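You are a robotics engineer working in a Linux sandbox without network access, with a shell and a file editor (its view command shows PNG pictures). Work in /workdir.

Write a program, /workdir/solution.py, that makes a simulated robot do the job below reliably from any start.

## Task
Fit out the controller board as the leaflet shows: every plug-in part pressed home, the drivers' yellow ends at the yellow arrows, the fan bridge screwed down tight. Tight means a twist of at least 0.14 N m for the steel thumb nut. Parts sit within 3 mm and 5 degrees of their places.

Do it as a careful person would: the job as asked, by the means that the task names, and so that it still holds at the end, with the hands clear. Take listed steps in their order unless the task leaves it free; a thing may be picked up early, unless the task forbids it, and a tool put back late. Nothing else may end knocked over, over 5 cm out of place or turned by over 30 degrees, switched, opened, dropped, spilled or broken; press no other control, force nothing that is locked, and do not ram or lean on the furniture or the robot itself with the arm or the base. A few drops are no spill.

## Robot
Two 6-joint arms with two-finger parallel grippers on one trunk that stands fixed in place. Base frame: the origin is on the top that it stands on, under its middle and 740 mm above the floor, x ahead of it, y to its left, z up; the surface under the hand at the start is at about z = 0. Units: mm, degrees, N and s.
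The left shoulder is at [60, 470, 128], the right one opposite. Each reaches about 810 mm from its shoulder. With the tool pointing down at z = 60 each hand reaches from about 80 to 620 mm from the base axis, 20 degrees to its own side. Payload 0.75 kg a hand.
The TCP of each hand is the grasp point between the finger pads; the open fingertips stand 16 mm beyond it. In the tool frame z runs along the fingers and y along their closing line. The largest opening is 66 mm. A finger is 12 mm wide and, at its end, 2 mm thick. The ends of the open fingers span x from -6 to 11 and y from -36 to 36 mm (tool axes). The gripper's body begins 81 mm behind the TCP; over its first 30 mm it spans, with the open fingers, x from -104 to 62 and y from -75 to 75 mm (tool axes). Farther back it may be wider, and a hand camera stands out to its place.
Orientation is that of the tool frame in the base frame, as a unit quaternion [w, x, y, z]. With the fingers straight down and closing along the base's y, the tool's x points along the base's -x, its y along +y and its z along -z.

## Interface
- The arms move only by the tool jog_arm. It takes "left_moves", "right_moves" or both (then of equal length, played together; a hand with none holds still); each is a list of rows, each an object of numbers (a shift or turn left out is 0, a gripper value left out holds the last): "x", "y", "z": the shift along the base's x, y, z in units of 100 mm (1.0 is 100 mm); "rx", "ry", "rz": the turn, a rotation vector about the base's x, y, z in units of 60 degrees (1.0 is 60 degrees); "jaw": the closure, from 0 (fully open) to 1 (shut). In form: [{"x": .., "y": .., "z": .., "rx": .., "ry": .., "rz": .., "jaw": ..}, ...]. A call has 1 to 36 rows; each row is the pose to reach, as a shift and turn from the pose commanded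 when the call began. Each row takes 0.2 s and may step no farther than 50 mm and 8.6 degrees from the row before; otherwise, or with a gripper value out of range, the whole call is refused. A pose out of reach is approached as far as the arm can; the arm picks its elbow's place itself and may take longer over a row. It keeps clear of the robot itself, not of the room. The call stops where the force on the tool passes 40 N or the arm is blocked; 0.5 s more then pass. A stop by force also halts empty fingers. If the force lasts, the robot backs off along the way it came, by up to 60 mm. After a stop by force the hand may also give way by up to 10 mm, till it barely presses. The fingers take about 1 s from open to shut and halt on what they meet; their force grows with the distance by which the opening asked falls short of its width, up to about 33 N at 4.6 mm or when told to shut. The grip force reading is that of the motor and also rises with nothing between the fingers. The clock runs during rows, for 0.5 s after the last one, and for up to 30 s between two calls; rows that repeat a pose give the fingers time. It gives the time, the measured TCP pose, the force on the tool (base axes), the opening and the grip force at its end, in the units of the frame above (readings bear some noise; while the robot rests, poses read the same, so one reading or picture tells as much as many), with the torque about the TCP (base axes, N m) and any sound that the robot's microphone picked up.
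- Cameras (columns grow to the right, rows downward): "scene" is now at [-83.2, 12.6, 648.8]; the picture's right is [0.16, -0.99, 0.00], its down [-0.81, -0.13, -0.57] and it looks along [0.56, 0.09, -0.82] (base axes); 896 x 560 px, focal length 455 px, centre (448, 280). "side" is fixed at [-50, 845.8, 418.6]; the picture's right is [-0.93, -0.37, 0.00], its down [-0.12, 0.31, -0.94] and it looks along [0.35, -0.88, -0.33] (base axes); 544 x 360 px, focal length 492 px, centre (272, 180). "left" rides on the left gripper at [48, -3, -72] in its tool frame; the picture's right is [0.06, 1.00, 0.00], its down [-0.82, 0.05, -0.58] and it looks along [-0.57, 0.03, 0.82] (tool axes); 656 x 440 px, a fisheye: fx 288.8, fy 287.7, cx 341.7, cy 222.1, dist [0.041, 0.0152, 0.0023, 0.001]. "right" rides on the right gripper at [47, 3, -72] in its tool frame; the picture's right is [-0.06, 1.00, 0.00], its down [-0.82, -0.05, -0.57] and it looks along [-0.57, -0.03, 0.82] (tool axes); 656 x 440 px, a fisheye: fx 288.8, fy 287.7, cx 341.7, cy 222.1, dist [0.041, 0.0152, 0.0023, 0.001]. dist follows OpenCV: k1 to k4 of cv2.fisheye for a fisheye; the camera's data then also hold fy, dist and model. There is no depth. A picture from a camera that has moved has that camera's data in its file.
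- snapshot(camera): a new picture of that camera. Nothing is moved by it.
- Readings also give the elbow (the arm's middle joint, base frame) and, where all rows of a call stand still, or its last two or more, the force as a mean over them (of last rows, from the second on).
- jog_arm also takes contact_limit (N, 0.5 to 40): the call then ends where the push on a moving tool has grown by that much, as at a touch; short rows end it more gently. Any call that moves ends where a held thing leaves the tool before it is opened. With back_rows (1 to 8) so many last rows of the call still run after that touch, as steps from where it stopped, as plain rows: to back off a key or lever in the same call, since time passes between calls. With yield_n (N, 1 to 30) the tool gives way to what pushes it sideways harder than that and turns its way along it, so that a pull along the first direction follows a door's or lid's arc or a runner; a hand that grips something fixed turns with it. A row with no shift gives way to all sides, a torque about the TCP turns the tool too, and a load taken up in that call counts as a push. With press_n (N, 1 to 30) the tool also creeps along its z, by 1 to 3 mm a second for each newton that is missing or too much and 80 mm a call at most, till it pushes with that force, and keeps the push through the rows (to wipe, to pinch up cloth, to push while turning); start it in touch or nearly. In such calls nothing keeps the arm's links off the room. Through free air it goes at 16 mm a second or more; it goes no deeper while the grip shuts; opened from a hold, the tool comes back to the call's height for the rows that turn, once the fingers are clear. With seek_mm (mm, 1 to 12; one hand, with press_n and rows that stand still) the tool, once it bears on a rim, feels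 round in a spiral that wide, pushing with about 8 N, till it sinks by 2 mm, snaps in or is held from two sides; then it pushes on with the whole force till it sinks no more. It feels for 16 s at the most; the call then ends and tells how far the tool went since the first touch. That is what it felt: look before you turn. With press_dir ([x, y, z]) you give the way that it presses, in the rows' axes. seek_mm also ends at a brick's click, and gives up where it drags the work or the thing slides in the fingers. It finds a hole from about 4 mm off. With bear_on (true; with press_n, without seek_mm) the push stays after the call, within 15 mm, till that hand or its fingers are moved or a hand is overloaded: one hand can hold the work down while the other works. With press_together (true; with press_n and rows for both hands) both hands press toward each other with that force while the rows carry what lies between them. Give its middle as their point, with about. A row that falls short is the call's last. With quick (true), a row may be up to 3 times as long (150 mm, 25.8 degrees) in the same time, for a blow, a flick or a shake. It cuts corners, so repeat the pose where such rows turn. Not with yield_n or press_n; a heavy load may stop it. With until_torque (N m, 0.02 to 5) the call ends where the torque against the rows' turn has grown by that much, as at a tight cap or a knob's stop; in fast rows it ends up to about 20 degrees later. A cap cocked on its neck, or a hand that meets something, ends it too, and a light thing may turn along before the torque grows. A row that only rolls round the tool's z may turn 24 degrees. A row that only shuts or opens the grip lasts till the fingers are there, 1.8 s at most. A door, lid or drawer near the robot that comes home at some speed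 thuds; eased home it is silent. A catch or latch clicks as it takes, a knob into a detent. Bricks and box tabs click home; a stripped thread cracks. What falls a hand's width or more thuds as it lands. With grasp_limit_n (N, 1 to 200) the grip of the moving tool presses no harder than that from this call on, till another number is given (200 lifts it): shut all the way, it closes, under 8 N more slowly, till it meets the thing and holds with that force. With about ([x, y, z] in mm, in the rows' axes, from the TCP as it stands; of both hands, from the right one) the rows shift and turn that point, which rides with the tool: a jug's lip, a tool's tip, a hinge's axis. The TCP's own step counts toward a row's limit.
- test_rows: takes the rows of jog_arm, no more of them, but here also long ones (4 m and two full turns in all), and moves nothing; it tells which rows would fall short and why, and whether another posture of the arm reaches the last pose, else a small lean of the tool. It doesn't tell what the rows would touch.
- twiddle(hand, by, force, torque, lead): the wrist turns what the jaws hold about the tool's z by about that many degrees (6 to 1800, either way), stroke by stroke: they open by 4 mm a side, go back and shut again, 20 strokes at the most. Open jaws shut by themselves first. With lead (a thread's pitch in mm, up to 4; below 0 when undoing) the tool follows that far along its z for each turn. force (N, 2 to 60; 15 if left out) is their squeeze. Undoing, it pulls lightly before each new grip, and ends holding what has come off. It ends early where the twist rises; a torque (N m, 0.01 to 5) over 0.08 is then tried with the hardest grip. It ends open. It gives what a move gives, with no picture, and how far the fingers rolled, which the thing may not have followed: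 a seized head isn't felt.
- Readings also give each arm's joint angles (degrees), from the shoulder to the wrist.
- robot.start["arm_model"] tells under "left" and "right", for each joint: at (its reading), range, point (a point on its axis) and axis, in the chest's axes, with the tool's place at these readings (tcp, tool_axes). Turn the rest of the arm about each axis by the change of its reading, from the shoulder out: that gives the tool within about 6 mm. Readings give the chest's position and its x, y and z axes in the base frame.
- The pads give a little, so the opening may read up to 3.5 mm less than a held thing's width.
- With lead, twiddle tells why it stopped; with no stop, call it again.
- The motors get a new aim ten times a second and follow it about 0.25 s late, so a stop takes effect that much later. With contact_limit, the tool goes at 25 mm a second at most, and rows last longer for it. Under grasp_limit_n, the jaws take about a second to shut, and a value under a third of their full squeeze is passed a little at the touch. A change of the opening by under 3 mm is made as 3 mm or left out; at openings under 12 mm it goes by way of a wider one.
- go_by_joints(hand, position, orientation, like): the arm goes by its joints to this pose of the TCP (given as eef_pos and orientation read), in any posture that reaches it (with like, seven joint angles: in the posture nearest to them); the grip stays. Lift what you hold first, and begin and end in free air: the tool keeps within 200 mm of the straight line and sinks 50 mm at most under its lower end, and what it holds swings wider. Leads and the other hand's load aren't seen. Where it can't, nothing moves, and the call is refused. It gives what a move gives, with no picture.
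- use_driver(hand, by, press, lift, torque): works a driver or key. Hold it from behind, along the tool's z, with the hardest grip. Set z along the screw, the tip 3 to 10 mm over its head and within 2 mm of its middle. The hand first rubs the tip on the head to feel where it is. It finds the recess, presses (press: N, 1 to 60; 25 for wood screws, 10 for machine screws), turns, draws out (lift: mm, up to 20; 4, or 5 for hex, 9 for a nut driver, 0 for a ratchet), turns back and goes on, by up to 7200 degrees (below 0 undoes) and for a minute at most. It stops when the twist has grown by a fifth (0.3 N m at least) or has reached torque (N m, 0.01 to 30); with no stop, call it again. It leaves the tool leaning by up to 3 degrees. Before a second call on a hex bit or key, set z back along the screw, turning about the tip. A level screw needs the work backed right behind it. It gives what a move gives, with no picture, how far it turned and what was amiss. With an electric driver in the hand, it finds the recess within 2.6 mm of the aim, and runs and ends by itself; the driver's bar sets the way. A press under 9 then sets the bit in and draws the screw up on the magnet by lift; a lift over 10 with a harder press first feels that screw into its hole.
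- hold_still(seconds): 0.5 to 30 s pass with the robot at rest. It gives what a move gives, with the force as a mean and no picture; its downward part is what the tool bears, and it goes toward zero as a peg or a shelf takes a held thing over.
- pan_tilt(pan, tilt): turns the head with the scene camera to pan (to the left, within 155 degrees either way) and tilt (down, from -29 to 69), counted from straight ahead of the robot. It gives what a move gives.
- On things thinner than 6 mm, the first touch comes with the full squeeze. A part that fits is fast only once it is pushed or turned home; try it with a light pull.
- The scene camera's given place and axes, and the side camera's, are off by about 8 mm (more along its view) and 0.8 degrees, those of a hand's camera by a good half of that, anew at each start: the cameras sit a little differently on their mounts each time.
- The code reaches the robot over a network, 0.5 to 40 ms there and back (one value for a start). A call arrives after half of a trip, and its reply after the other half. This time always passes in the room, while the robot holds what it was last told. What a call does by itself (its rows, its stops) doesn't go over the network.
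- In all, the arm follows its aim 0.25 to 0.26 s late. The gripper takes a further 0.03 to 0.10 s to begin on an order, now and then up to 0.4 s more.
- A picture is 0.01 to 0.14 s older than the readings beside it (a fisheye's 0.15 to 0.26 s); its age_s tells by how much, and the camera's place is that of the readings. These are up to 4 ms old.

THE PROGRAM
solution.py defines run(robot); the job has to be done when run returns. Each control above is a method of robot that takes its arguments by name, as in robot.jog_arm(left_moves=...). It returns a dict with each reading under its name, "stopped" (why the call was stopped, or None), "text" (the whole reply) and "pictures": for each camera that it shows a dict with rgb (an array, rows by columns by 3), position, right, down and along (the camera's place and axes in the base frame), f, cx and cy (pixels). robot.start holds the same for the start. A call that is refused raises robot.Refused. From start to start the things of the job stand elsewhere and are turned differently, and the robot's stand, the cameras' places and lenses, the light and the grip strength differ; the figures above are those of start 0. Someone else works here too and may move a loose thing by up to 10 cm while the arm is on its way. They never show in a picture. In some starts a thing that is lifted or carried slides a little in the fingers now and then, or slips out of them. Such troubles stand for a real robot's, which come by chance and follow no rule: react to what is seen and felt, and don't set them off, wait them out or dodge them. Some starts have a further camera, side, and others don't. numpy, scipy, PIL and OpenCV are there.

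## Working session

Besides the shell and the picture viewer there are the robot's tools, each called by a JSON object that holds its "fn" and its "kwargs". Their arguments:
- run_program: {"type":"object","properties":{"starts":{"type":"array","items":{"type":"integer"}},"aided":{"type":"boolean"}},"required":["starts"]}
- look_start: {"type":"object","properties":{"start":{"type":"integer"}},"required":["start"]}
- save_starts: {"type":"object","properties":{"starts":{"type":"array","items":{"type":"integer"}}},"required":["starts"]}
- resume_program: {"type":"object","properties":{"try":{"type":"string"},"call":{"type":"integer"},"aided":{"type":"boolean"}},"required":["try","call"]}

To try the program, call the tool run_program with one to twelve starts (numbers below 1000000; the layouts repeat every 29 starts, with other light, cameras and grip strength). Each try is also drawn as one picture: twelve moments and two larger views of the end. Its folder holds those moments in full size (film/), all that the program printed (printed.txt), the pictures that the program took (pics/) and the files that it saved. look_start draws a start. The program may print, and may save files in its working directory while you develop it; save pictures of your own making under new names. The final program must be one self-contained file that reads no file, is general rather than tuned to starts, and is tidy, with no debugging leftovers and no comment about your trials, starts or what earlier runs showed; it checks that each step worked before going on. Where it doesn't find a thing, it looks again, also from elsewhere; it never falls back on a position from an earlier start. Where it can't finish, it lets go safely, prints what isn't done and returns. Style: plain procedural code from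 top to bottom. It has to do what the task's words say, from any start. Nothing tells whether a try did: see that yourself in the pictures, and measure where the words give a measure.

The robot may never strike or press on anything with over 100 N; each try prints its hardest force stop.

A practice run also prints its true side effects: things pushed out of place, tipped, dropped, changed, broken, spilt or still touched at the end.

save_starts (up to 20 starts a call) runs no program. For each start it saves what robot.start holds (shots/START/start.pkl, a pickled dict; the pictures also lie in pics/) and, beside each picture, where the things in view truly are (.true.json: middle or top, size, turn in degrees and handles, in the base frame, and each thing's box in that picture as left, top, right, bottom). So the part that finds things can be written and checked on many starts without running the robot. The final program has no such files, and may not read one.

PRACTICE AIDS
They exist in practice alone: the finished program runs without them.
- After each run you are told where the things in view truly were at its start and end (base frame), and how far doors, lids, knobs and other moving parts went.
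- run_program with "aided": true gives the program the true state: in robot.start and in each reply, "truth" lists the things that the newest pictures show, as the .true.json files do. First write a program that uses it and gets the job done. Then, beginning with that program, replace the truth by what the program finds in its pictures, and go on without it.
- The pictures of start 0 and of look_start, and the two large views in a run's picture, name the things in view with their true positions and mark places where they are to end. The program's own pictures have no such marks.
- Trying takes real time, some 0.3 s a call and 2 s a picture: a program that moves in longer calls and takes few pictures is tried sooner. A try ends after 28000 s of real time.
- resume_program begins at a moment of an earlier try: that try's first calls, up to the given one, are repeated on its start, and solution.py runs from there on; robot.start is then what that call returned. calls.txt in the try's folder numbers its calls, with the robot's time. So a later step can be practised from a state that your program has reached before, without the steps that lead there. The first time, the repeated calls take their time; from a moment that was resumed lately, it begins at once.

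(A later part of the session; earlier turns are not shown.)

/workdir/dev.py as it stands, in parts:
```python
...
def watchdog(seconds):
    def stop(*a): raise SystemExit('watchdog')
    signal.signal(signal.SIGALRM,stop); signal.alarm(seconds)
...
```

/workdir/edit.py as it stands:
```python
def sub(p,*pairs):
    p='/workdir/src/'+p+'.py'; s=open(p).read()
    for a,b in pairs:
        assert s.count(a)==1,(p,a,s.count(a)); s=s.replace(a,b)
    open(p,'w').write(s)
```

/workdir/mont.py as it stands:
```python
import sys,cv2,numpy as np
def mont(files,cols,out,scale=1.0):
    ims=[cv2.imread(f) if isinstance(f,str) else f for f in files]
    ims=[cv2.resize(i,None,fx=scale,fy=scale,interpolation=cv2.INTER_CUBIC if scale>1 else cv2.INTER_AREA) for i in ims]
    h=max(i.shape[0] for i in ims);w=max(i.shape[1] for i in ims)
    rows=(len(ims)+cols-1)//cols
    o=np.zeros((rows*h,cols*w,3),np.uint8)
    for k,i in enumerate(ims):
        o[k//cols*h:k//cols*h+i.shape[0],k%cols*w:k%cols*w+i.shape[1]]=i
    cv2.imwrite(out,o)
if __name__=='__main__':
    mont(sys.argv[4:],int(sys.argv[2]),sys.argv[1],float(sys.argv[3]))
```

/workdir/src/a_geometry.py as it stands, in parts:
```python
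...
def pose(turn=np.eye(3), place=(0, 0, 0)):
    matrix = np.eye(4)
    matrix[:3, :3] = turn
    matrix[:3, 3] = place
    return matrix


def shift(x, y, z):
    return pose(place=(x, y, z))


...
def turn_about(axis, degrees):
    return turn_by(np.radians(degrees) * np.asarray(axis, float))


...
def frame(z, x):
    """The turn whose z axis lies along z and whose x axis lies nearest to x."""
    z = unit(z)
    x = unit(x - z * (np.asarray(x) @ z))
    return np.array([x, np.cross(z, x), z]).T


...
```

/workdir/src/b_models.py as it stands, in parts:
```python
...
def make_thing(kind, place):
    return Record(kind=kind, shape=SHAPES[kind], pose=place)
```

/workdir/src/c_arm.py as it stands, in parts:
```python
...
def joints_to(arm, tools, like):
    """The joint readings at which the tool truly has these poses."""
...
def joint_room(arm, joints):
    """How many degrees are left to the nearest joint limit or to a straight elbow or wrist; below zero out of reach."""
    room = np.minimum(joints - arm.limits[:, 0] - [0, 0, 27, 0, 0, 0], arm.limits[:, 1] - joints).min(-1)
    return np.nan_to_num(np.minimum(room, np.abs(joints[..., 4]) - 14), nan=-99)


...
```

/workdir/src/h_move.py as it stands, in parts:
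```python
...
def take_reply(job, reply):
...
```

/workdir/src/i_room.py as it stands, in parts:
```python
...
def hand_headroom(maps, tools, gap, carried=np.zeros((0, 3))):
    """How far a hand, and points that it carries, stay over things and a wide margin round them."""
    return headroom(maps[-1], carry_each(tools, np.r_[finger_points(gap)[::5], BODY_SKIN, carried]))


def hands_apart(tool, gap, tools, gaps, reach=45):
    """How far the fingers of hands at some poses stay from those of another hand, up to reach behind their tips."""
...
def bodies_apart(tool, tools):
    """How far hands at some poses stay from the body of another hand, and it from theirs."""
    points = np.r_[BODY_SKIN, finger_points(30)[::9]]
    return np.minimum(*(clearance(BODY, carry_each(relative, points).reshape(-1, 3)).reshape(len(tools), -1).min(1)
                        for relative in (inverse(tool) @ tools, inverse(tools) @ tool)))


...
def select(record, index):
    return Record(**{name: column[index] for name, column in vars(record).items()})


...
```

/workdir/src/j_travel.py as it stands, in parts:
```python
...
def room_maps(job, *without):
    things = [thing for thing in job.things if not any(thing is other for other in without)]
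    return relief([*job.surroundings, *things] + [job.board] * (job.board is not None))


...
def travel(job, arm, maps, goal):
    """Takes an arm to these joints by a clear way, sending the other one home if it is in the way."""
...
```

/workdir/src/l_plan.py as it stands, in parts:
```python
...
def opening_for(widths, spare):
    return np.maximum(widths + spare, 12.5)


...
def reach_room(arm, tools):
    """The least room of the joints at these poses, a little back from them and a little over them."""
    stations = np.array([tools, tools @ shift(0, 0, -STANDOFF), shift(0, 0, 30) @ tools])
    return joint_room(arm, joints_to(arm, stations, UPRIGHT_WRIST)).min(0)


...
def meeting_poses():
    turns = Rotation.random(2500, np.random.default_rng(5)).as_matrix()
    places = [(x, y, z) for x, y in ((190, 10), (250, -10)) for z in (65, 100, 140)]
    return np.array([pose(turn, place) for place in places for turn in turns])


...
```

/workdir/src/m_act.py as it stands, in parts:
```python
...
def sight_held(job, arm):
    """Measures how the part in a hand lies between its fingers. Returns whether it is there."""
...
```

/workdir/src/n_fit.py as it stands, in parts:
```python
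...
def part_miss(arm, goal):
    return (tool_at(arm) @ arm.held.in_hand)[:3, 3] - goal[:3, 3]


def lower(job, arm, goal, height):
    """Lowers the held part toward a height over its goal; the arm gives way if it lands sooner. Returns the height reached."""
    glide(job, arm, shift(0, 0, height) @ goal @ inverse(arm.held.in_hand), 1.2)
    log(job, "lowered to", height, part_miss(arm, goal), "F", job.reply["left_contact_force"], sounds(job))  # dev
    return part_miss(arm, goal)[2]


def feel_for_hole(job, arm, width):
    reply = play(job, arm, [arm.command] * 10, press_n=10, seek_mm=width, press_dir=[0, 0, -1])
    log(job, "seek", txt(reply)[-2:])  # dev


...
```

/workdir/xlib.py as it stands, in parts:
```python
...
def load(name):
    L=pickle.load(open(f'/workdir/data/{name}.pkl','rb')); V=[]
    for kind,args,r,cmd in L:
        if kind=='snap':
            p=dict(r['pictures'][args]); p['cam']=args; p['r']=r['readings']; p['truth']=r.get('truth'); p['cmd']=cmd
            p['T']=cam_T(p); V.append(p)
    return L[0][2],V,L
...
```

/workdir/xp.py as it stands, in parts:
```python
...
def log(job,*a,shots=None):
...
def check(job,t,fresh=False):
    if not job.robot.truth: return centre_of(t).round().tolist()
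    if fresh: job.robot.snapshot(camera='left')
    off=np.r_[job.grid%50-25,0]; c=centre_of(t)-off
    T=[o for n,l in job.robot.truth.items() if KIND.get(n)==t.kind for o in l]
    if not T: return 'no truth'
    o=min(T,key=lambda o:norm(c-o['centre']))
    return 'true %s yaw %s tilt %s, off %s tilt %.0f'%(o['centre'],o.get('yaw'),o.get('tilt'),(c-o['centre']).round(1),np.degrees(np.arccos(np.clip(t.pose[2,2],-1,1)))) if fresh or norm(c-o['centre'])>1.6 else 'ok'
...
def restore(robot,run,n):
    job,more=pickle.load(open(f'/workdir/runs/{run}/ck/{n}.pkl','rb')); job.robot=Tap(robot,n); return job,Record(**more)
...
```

```bash
cd /workdir; cat > t32.py <<'E'
from xp import *
job,_=pickle.load(open('runs/022_start8/ck/140.pkl','rb'))
L,R=job.arms['left'],job.arms['right']; L.joints=L.home; R.joints=R.home; L.fix=R.fix=None
maps=room_maps(job); turns=Rotation.random(6000,np.random.default_rng(5)).as_matrix()
G=shift(0,0,-TIP[2])
def rel(a,src,roll):  # taker relative to giver: angle a, coming from side src of the giver
    z=np.cos(np.radians(a))*Z-np.sin(np.radians(a))*np.array(src,float)
    x=np.cross(z,Z) if a<179 else X
    return pose(frame(z,x)@turn_about(Z,roll))@G
for name,T in (('+x/y',rel(90,X,0)),('+x/-y',rel(90,X,180)),('-x/y',rel(90,-X,0)),('-x/-y',rel(90,-X,180)),('+x/+x',rel(105,X,90)),('+x/-x',rel(105,X,-90)),('-x/a',rel(105,-X,90)),('-x/b',rel(105,-X,-90)),('180',rel(180,X,90)),('150',rel(150,-X,0))):
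    print(name,'bodies %.0f'%bodies_apart(G,T[None])[0],end=': ')
    for xy in ((150,0),(230,-10),(310,-10)):
        for z in (80,120,160,200):
            P=np.tile(np.eye(4),(len(turns),1,1)); P[:,:3,:3]=turns; P[:,:3,3]=(*xy,z)
            P=P[((P@G)[:,2,2]<0.3)&((P@T)[:,2,2]<0.3)]
            room=np.minimum(reach_room(R,P@G),reach_room(L,P@T)); P=P[room>6]; room=room[room>6]
            clear=np.min([hand_headroom(maps,P@g@shift(0,0,b),30) for g in (G,T) for b in (0,-50)],0) if len(P) else np.zeros(0)
            print('%d/%d(%d)'%((clear>10).sum(),len(P),room[clear>10].max() if (clear>10).any() else 0),end=' ')
        print('|',end=' ')
    print()
E
timeout 500 python t32.py
```

```text
+x/y bodies 31: 6/747(16) 46/687(30) 105/620(51) 138/558(49) | 10/651(17) 73/606(43) 161/569(46) 196/504(45) | 17/505(31) 81/489(43) 141/438(42) 162/384(39) | 
+x/-y bodies 31: 11/783(19) 53/717(31) 140/645(51) 177/586(49) | 21/669(23) 106/639(43) 209/602(46) 246/529(45) | 23/520(34) 106/503(44) 181/455(44) 196/396(40) | 
-x/y bodies 21: 19/740(34) 80/677(36) 131/635(41) 151/553(42) | 34/622(30) 129/603(42) 187/555(46) 195/507(45) | 54/478(36) 135/472(42) 185/435(43) 197/398(44) | 
-x/-y bodies 21: 25/757(32) 88/712(49) 179/670(51) 206/599(50) | 45/649(33) 162/640(42) 231/612(49) 247/549(49) | 62/515(38) 159/505(42) 231/472(45) 244/431(44) | 
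+x/+x bodies 59: 0/790(0) 22/769(29) 115/706(44) 160/633(38) | 1/685(25) 39/678(37) 180/641(45) 283/572(42) | 2/553(16) 51/540(43) 144/477(46) 215/426(45) | 
+x/-x bodies 50: 6/786(24) 50/789(36) 135/755(50) 183/705(49) | 12/701(28) 102/719(37) 227/692(48) 301/633(47) | 11/583(30) 80/578(43) 194/539(46) 256/489(47) | 
-x/a bodies 50: 4/728(19) 45/715(41) 110/677(45) 175/608(50) | 18/630(34) 82/614(39) 173/593(45) 245/545(49) | 23/495(29) 110/506(41) 162/479(41) 226/432(46) | 
-x/b bodies 22: 10/717(24) 76/716(44) 146/704(47) 222/663(50) | 28/622(34) 132/640(39) 223/624(49) 292/592(49) | 36/498(32) 137/512(41) 228/503(44) 268/457(44) | 
180 bodies 97: 0/657(0) 0/680(0) 48/703(41) 172/678(42) | 0/565(0) 0/611(0) 52/630(38) 294/601(37) | 0/467(0) 0/515(0) 33/516(38) 243/487(41) | 
150 bodies 89: 0/655(0) 20/675(27) 72/677(31) 106/647(38) | 0/541(0) 23/585(39) 131/589(40) 236/568(43) | 0/408(0) 20/444(32) 97/448(40) 230/439(44) | 
```

```bash
cd /workdir; python - <<'E'
from edit import sub
sub('l_plan',("""    turns = Rotation.random(2500, np.random.default_rng(5)).as_matrix()
    places = [(x, y, z) for x, y in ((190, 10), (250, -10)) for z in (65, 100, 140)]
""","""    turns = Rotation.random(2500, np.random.default_rng(5)).as_matrix()
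    places = [(x, y, z) for x, y in ((210, -10), (280, -10)) for z in (115, 150, 190)]
"""),("""    if bodies_apart(giver, taker[None])[0] < 20:
        return []
    places, costs = meeting_poses(), meeting_poses()[:, 2, 3] * 0.002
""","""    places, costs = meeting_poses(), meeting_poses()[:, 2, 3] * 0.003
"""),("""        costs = costs + 0.03 * np.maximum(0, 22 - room) + 0.3 * (tools @ arm.mount)[:, 2, 2]
        places, costs = places[room > 6], costs[room > 6]
    places = places[np.argsort(costs)[:60]]
    clear = np.min([hand_headroom(maps, places @ grip @ shift(0, 0, back), 30) for grip in (giver, taker) for back in (0, -STANDOFF)], 0)
    return places[clear > 15][:4]
""","""        costs = costs + 0.03 * np.maximum(0, 30 - room) + 0.3 * (tools @ arm.mount)[:, 2, 2]
        places, costs = places[room > 8], costs[room > 8]
    clear = np.min([hand_headroom(maps, places @ grip @ shift(0, 0, back), 30) for grip in (giver, taker) for back in (0, -STANDOFF)], 0)
    return places[np.argsort(costs + 9 * (clear < 15))[:min(4, np.sum(clear >= 15))]]
"""),("""    finals = select(finals, finals.tools[:, :3, 2] @ giver[:3, 2] < 0.3)
    if len(finals.worths):
        apart = np.minimum(*(hands_apart(giver, width, finals.tools, gaps) for gaps in (finals.widths, opening_for(finals.widths, 6))))
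        finals.worths = finals.worths - 0.2 * np.maximum(0, 3.5 - apart)
        finals = select(finals, np.argsort(-finals.worths + 9 * (apart < 0.8))[:np.sum(apart >= 0.8)])
    return finals
""","""    finals = select(finals, finals.tools[:, :3, 2] @ giver[:3, 2] < 0.3)
    if len(finals.worths):
        apart = np.minimum(*(hands_apart(giver, width, finals.tools, gaps) for gaps in (finals.widths, opening_for(finals.widths, 6))))
        finals.worths = finals.worths - 0.2 * np.maximum(0, 3.5 - apart)
        finals = select(finals, apart > 0.8)
    if len(finals.worths):
        apart = bodies_apart(giver, finals.tools)
        finals.worths = finals.worths - 0.015 * np.maximum(0, 32 - apart)
        finals = select(finals, np.argsort(-finals.worths + 9 * (apart < 16))[:np.sum(apart >= 16)])
    return finals
"""))
sub('m_act',("""    if not travel(job, left, maps, joints_to(left, part.pose @ grip.tools @ shift(0, 0, -STANDOFF), UPRIGHT_WRIST)):
        return False
""","""    stations = [joints_to(left, part.pose @ grip.tools @ shift(0, 0, -back), UPRIGHT_WRIST) for back in (STANDOFF, 80, 120)]
    if not any(joint_room(left, joints) > 0 and travel(job, left, maps, joints) for joints in stations):
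        log(job, "taker has no way")  # dev
        return False
"""),("""        if grip is None or not sight_held(job, right):
""","""        log(job, "takers", len(takers.worths), grip is not None)  # dev
        if grip is None or not sight_held(job, right):
"""))
sub('o_run',("if k","if k")) if False else None
E
cat > solution.py <<'E'
import sys; sys.path.insert(0,'/workdir')
from xp import *
def run(robot):
    watchdog(900)
    job,m=restore(robot,'022_start2',146); arm=job.arms['left']; goal=m.goal
    if lower(job,arm,goal,9)>11: feel_for_hole(job,arm,3)
    lower(job,arm,goal,6); lower(job,arm,goal,2.5)
    for k in range(5):
        r=take_reply(job,job.robot.twiddle(hand='left',by=720,force=15,lead=0.8,torque=0.2))
        print(r['text'] if k==0 else r['text'][:330],'|',r['stopped'],[x for x in r if x not in robot.start])
        print('   ',part_miss(arm,goal),arm.gap,arm.joints,check(job,make_thing('nut',goal),True))
E
```

```text
(no output)
```

{"fn": "resume_program", "kwargs": {"try": "022_start2", "call": 146, "aided": true}}

```text
start 2: the program ran to its end; ended at 301 s after 15 calls; force stops 0; side effects: ctl nut is still touched; picture: runs/023_start2/film.png
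truly, at the start (base frame, mm): fan bridge middle [421.0, 161.0, 23.0], turned -90.0 degrees; stepper driver middle [240.0, 371.0, 18.0], turned -91.0 degrees; stepper driver middle [239.0, 319.0, 18.0], turned -91.0 degrees; stepper driver middle [290.0, 370.0, 18.0], turned -91.0 degrees; stepper driver middle [333.0, 351.0, 10.0], turned -1.0 degrees; red fuse middle [120.0, 204.0, 3.0], turned 81.0 degrees; blue fuse middle [362.0, 110.0, 3.0], turned 84.0 degrees; grey relay middle [445.0, 7.0, 8.0], turned 161.0 degrees; memory stick middle [208.0, -58.0, 28.0], turned -77.0 degrees; green terminal plug middle [337.0, 19.0, 6.0], turned -109.0 degrees; orange terminal plug middle [183.0, -29.0, 12.0], turned 147.0 degrees; black terminal plug middle [333.0, 59.0, 5.0], turned 140.0 degrees; steel thumb nut middle [361.0, 253.0, 7.0], turned 51.0 degrees; steel thumb nut middle [403.0, 301.0, 7.0], turned 65.0 degrees; driver holder middle [240.0, 345.0, 6.0], turned -91.0 degrees; black thumb nut middle [280.0, 630.0, 94.0], turned -90.0 degrees
truly, at the end (base frame, mm): fan bridge middle [322.0, 171.0, 59.0], turned -90.0 degrees; stepper driver middle [240.0, 371.0, 18.0], turned -91.0 degrees; stepper driver middle [239.0, 319.0, 18.0], turned -91.0 degrees; stepper driver middle [290.0, 370.0, 18.0], turned -91.0 degrees; stepper driver middle [333.0, 351.0, 10.0], turned -1.0 degrees; red fuse middle [120.0, 204.0, 3.0], turned 81.0 degrees; blue fuse middle [362.0, 110.0, 3.0], turned 84.0 degrees; grey relay middle [445.0, 7.0, 8.0], turned 161.0 degrees; memory stick middle [208.0, -58.0, 28.0], turned -77.0 degrees; green terminal plug middle [337.0, 19.0, 6.0], turned -109.0 degrees; orange terminal plug middle [183.0, -29.0, 12.0], turned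 147.0 degrees; black terminal plug middle [333.0, 59.0, 5.0], turned 140.0 degrees; steel thumb nut middle [361.0, 253.0, 7.0], turned 51.0 degrees; steel thumb nut middle [321.0, 90.0, 65.0], turned -46.0 degrees; bridge rest middle [421.0, 161.0, 6.0], turned -90.0 degrees; plug holder middle [224.0, -28.0, 8.0], turned -77.0 degrees
']
    [ 0.5  -2.05 11.99] 0.0 [  56.48  -55.48   73.69   -1.79   70.34 -113.76] true [321.0, 90.0, 65.0] yaw -46.0 tilt 0, off [-0.3 -0.2 -4.7] tilt 0
t: 294.6
left_eef_pos: [320.9, 86.7, 86.6]
left_orientation: [0.004, 0.997, 0.08, 0.019]
left_contact_force: [-0.3, 0.7, 0.5]
left_mean force: [-0.46, 0.71, 0.49]
left_torque: [-0.05, -0.04, 0.0]
left_finger_gap: 0.0
left_gripper_force: 16.7
left_joint angles: [56.5, 23.4, 0.0, 84.8, -1.8, 70.4, -113.9]
left_elbow: [156.1, 324.8 | the jaws are shut, and hold nothing ['left_mean force', 'right_mean force', 'fingers rolled', 'strokes']
    [ 0.5  -2.05 11.99] 0.0 [  56.48  -55.48   73.69   -1.79   70.34 -113.76] true [321.0, 90.0, 65.0] yaw -46.0 tilt 0, off [-0.3 -0.2 -4.7] tilt 0
t: 296.7
left_eef_pos: [320.9, 86.7, 86.6]
left_orientation: [0.004, 0.997, 0.08, 0.019]
left_contact_force: [0.0, 0.6, 0.3]
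left_mean force: [-0.66, 0.13, 0.77]
left_torque: [-0.02, -0.06, 0.0]
left_finger_gap: 0.0
left_gripper_force: 16.8
left_joint angles: [56.5, 23.4, 0.0, 84.8, -1.8, 70.4, -113.9]
left_elbow: [156.1, 324.8, | the jaws are shut, and hold nothing ['left_mean force', 'right_mean force', 'fingers rolled', 'strokes']
    [ 0.5  -2.05 11.99] 0.0 [  56.48  -55.48   73.69   -1.79   70.34 -113.76] true [321.0, 90.0, 65.0] yaw -46.0 tilt 0, off [-0.3 -0.2 -4.7] tilt 0
t: 298.7
left_eef_pos: [320.9, 86.7, 86.6]
left_orientation: [0.004, 0.997, 0.08, 0.018]
left_contact_force: [-0.1, 1.1, 0.8]
left_mean force: [-0.63, 0.47, 0.83]
left_torque: [-0.04, -0.02, -0.01]
left_finger_gap: 0.0
left_gripper_force: 17.3
left_joint angles: [56.5, 23.4, 0.0, 84.8, -1.8, 70.4, -113.9]
left_elbow: [156.1, 324 | the jaws are shut, and hold nothing ['left_mean force', 'right_mean force', 'fingers rolled', 'strokes']
    [ 0.45 -2.06 12.  ] 0.0 [  56.44  -55.44   73.63   -1.68   70.41 -113.84] true [321.0, 90.0, 65.0] yaw -46.0 tilt 0, off [-0.3 -0.2 -4.7] tilt 0
t: 300.8
left_eef_pos: [320.9, 86.7, 86.6]
left_orientation: [0.004, 0.997, 0.08, 0.018]
left_contact_force: [-1.1, 0.1, 0.7]
left_mean force: [-0.11, 0.43, 0.85]
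left_torque: [-0.02, -0.06, 0.01]
left_finger_gap: 0.0
left_gripper_force: 17.1
left_joint angles: [56.5, 23.4, 0.0, 84.8, -1.7, 70.4, -113.9]
left_elbow: [156.1, 324. | the jaws are shut, and hold nothing ['left_mean force', 'right_mean force', 'fingers rolled', 'strokes']
    [ 0.45 -2.06 12.  ] 0.0 [  56.44  -55.44   73.63   -1.68   70.41 -113.84] true [321.0, 90.0, 65.0] yaw -46.0 tilt 0, off [-0.3 -0.2 -4.7] tilt 0
```

```bash
cd /workdir; wc -l src/*.py dev.py xp.py solution.py; cat solution.py; head -c 6000 runs/023_start2/log.txt
```

```text
   235 src/a_geometry.py
   162 src/b_models.py
   145 src/c_arm.py
    77 src/d_grid.py
    84 src/e_edges.py
   239 src/f_search.py
   113 src/g_look.py
   131 src/h_move.py
   151 src/i_room.py
    89 src/j_travel.py
   211 src/k_find.py
    51 src/k_survey.py
   154 src/l_plan.py
   197 src/m_act.py
   152 src/n_fit.py
    96 src/o_run.py
    93 dev.py
    64 xp.py
    11 solution.py
  2455 total
import sys; sys.path.insert(0,'/workdir')
from xp import *
def run(robot):
    watchdog(900)
    job,m=restore(robot,'022_start2',146); arm=job.arms['left']; goal=m.goal
    if lower(job,arm,goal,9)>11: feel_for_hole(job,arm,3)
    lower(job,arm,goal,6); lower(job,arm,goal,2.5)
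    for k in range(5):
        r=take_reply(job,job.robot.twiddle(hand='left',by=720,force=15,lead=0.8,torque=0.2))
        print(r['text'] if k==0 else r['text'][:330],'|',r['stopped'],[x for x in r if x not in robot.start])
        print('   ',part_miss(arm,goal),arm.gap,arm.joints,check(job,make_thing('nut',goal),True))
203/147/1 lowered to 9 [ 0.07 -0.71 12.01] F [-0.8, 0.7, -0.6]  
220/148/1 stop left None [5.1, -2.7, -2.7] 
221/149/1 seek [] 
223/150/1 lowered to 6 [ 0.29 -1.32  6.5 ] F [1.8, -3.0, -2.7]  
225/151/1 lowered to 2.5 [ 0.09 -1.68  4.3 ] F [1.8, -3.4, -1.2]  
```

```bash
cd /workdir; cat src/n_fit.py src/o_run.py
```

```text
# ---------------------------------------------------------------- putting parts home

JOINT_STIFFNESS = np.array([65, 400, 340, 15, 55, 15])
SEAT_HEIGHT = POST_TOP + 6


def push(job, arm, tool, force, rows=8):
    """Takes the tool to a pose, aiming each joint on by what it takes to press straight down with this force there."""
    first, goal = arm.joints, joints_to(arm, tool, arm.joints)
    at, points, axes = chain(arm, goal)
    torques = np.cross(axes, carry(at, TIP) - points) @ (-force * Z) / 1000
    sides = np.sign(torques) * (np.abs(torques) > 0.2)
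    aim = goal + arm.leads[:, 0] + sides * arm.leads[:, 1] + np.degrees(torques / JOINT_STIFFNESS)
    start = first + arm.leads[:, 0]
    return play(job, arm, [chain(arm, start + (aim - start) * min(1, k / rows))[0] for k in range(1, rows + 4)])


def ease_off(job, arm):
    play(job, arm, [resting_command(arm)])


def handiest(job, tools, gap):
    """The index of the tool pose that the left hand has most room for, among things and in its joints."""
    arm = job.arms["left"]
    return np.argmax(np.minimum(reach_room(arm, tools), 40) + 3 * side_room(room_maps(job), carry_each(tools, finger_points(gap))))


def line_up(job, arm, goal, heights):
    """Brings the held part down to each height over its goal in turn, checking it in the hand's picture."""
    for height in heights:
        if not sight_held(job, arm):
            return False
        tool = shift(0, 0, height) @ goal @ inverse(arm.held.in_hand)
        if distance(tool, tool_at(arm)) > 3:
            glide(job, arm, tool, 8)
        settle(job, arm, tool, 0.35 if height == heights[-1] else 1, 4)
        log(job, "lined", height, tip_miss(arm, tool), "%.1f deg" % angle_between(tool_at(arm), tool))  # dev
    return True


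def part_miss(arm, goal):
    return (tool_at(arm) @ arm.held.in_hand)[:3, 3] - goal[:3, 3]


def lower(job, arm, goal, height):
    """Lowers the held part toward a height over its goal; the arm gives way if it lands sooner. Returns the height reached."""
    glide(job, arm, shift(0, 0, height) @ goal @ inverse(arm.held.in_hand), 1.2)
    log(job, "lowered to", height, part_miss(arm, goal), "F", job.reply["left_contact_force"], sounds(job))  # dev
    return part_miss(arm, goal)[2]


def feel_for_hole(job, arm, width):
    reply = play(job, arm, [arm.command] * 10, press_n=10, seek_mm=width, press_dir=[0, 0, -1])
    log(job, "seek", txt(reply)[-2:])  # dev


def plug_in(job, arm, goal):
    """Sets the held part into its socket. Returns whether it is in."""
    pins = -arm.held.shape.corners[:, 2].min()
    for _ in range(2):
        if not line_up(job, arm, goal, (pins + 4, pins + 1.5)):
            return False
        checkpoint(job, "lined " + arm.held.kind, goal=goal)  # dev
        if lower(job, arm, goal, pins - 4) > pins - 2:
            feel_for_hole(job, arm, 3)
            log(job, "sought", part_miss(arm, goal))  # dev
        if part_miss(arm, goal)[2] < pins - 1.5 and norm(part_miss(arm, goal)[:2]) < 2.5:
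            for force in (10, 20):
                push(job, arm, shift(0, 0, -part_miss(arm, goal)[2]) @ tool_at(arm), force)
                log(job, "push", force, part_miss(arm, goal), "F", job.reply["left_contact_force"], "gap", arm.gap, sounds(job))  # dev
            ease_off(job, arm)
            if part_miss(arm, goal)[2] < pins - 2.5:
                return True
        glide(job, arm, shift(0, 0, pins + 5) @ goal @ inverse(arm.held.in_hand), 3)
    return False


def set_on_studs(job, arm, goal):
    """Lowers the held bridge over its studs. Returns whether it lies on the posts."""
    studs = STUD_TOP - POST_TOP
    for _ in range(3):
        if not line_up(job, arm, goal, (studs + 5, studs + 2, studs + 1.5)):
            return False
        checkpoint(job, "lined bridge", goal=goal)  # dev
        if lower(job, arm, goal, studs - 3) > studs - 1.5:
            feel_for_hole(job, arm, 2)
            log(job, "sought", part_miss(arm, goal))  # dev
        sight_held(job, arm)
        if part_miss(arm, goal)[2] < studs - 1.5 and lower(job, arm, goal, studs - 8) < studs - 6 and lower(job, arm, goal, -1) < 2:
            return True
        glide(job, arm, shift(0, 0, studs + 5) @ goal @ inverse(arm.held.in_hand), 3)
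    return False


def screw_down(job, arm, goal):
    """Sets the held nut on its stud and turns it tight."""
    stud = STUD_TOP - SEAT_HEIGHT
    if not line_up(job, arm, goal, (stud + 4, stud + 1.5)):
        return False
    checkpoint(job, "lined nut", goal=goal)  # dev
    lower(job, arm, goal, stud - 3)
    for _ in range(8):
        reply = take_reply(job, job.robot.twiddle(hand="left", by=720, force=15, lead=0.8, torque=0.2))
        log(job, "twiddle", part_miss(arm, goal), "gap", arm.gap, txt(reply), check(job, make_thing("nut", goal), True))  # dev
        if reply["stopped"]:
            break
    swing(job, arm, arm.joints, rest=False)
    return True


def put_in_place(job, goals):
    """Brings the part in the left hand to its place and leaves it there. Returns whether it did."""
    arm = job.arms["left"]
    goal = goals[handiest(job, np.array(goals) @ inverse(arm.held.in_hand), arm.held.width + 4)]
    fit = {"bridge": set_on_studs, "nut": screw_down}.get(arm.held.kind, plug_in)
    if not hover(job, arm, room_maps(job), shift(0, 0, 12) @ goal @ inverse(arm.held.in_hand), Z) or not fit(job, arm, goal):
        return False
    thing = let_go(job, arm, 5)
    thing.pose = goal
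    log(job, "left", check(job, thing, True))  # dev
    return True


def press_home(job, thing, goal):
    """Presses on the top of a part that stands in its socket, with the fingertips shut."""
    arm = job.arms["left"]
    top = carry(thing.pose, (0, 0, GRIP_BLOCKS[thing.kind][0][2][1]))
    turns = [turn_about(Z, angle) @ frame(-Z, tool_at(arm)[:3, 0]) for angle in (0, 45, -45, 90, -90, 135, -135, 180)]
    tools = np.array([pose(turn, top - turn @ TIP) for turn in turns])
    tool = tools[handiest(job, shift(0, 0, 4) @ tools, 0)]
    set_jaws(job, arm, 0)
    if hover(job, arm, room_maps(job), tool, Z):
        look(job, arm)
        glide(job, arm, shift(0, 0, 5) @ tool, 8)
        settle(job, arm, shift(0, 0, 5) @ tool, 0.6, 2)
        tool = shift(0, 0, goal[2, 3] - thing.pose[2, 3]) @ tool
        for force in (5, 30):
            push(job, arm, tool, force)
            log(job, "press", force, tip_miss(arm, tool), "F", job.reply["left_contact_force"], sounds(job))  # dev
        ease_off(job, arm)
        log(job, "eased", tip_miss(arm, tool), "F", job.reply["left_contact_force"])  # dev
    leave(job, arm)


def misfit(thing, goals):
    """How far a thing is from the nearest of its goals: sideways and upward in mm, and in degrees."""
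    goal = min(goals, key=lambda goal: angle_between(goal, thing.pose))
    offset = carry(thing.pose, (0, 0, 3)) - carry(goal, (0, 0, 3))
    tilt = np.degrees(np.arccos(min(1, thing.pose[:3, 2] @ goal[:3, 2])))
    return norm(offset[:2]), offset[2], tilt if thing.kind == "nut" else angle_between(goal, thing.pose)


# ---------------------------------------------------------------- the job

def task_list(board):
    """The leaflet's steps in order: each part's kind and the poses that it may end in."""
    tasks = [("driver", [board @ shift(x, y, SOCKET_TOP)]) for x, y in DRIVER_SOCKETS]
    for kind in ("blue fuse", "red fuse", "relay", "memory stick", "green plug", "orange plug", "black plug"):
        goal = board @ shift(*SOCKETS[kind], SOCKET_TOP)
        tasks.append((kind, [goal] if kind == "memory stick" else [goal, goal @ HALF_TURN]))
    bridge = board @ shift(POSTS[0][0], 0, POST_TOP)
    tasks.append(("bridge", [bridge, bridge @ HALF_TURN]))
    return tasks + [("nut", [board @ pose(turn_about(Z, turn), (x, y, SEAT_HEIGHT)) for turn in range(0, 360, 30)]) for x, y in POSTS]


def loose(job, kind):
    things = [thing for thing in job.things if thing.kind == kind and not any(thing is other for other in job.fitted)]
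    return sorted(things, key=lambda thing: -thing.pose[2, 2] - getattr(thing, "trust", 1))


def fetch(job, kind, goals):
    """One step toward having a part of this kind in the left hand, held so that it can be put home."""
    left, right = job.arms["left"], job.arms["right"]
    if right.held:
        if not hand_over(job, fitting_grips(job, room_maps(job), kind, goals)):
            log(job, "handover failed")  # dev
            lay_down(job, right) if sight_held(job, right) else leave(job, right)
        return
    things = loose(job, kind)
    if not things:
        job.surveys += 1
        take_stock(job, [view for arm in job.arms.values() for view in survey(job, arm, job.board.pose, 25 * job.surveys % 90 - 40)])
        return
    thing = inspect(job, things[0])
    if thing is None:
        return
    maps = room_maps(job, thing)
    finals = fitting_grips(job, maps, kind, goals)
    plan = direct_plan(job, maps, thing, finals)
    if (plan is None or plan.worth < 2) and kind != "bridge":
        plan = max(filter(None, [plan, handover_plan(job, maps, thing, finals)]), key=lambda plan: plan.worth, default=None)
    if plan is None or plan.worth < 1.1:
        plan = moving_plan(job, maps, thing) or plan
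    if plan is None:
        log(job, "no plan")  # dev
        return
    log(job, "plan", plan.arm.hand, "aside" * plan.aside, "worth %.2f hold %.2f margin %.1f slant %.0f width %.1f" % (plan.worth, plan.pick.holds, plan.pick.margins, slants(plan.pick.at), plan.pick.widths), "up", thing.pose[2, :3])  # dev
    if take_up(job, plan.arm, thing, plan.pick):
        if not sight_held(job, plan.arm):
            leave(job, plan.arm)
        elif plan.aside:
            lay_down(job, plan.arm)


def is_home(job, thing, goals):
    """Presses a part home if it is of that kind, and looks whether it is."""
    if thing.kind not in ("bridge", "nut"):
        press_home(job, thing, goals[0])
    thing = inspect(job, thing)
    if thing is None:
        return False
    aside, up, turn = misfit(thing, goals)
    log(job, "SEAT", thing.kind, "aside %.1f up %.1f turn %.1f" % (aside, up, turn), check(job, thing, True))  # dev
    if aside < 2 and up < 1.3 and turn < 4.5:
        job.fitted.append(thing)
        return True
    return False


def do_task(job, kind, goals):
    left, presses = job.arms["left"], 0
    for _ in range(12):
        placed = [thing for thing in loose(job, kind) if np.all(np.less(misfit(thing, goals), (3, 8, 15)))]
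        if left.held:
            presses = 0
            if not put_in_place(job, goals):
                lay_down(job, left) if sight_held(job, left) else leave(job, left)
        elif placed and presses < 2:
            presses += 1
            if is_home(job, placed[0], goals):
                return True
        else:
            fetch(job, kind, goals)
    for arm in job.arms.values():
        if arm.held:
            lay_down(job, arm)
    return False


def begin(robot):
    job = Record(robot=robot, arms={hand: make_arm(robot.start, hand) for hand in ("left", "right")}, reply=robot.start,
                 grid=None, board=None, things=[], fitted=[], surveys=0)
    views = first_survey(job)
    job.tasks = task_list(job.board.pose)
    take_stock(job, views)
    return job
```

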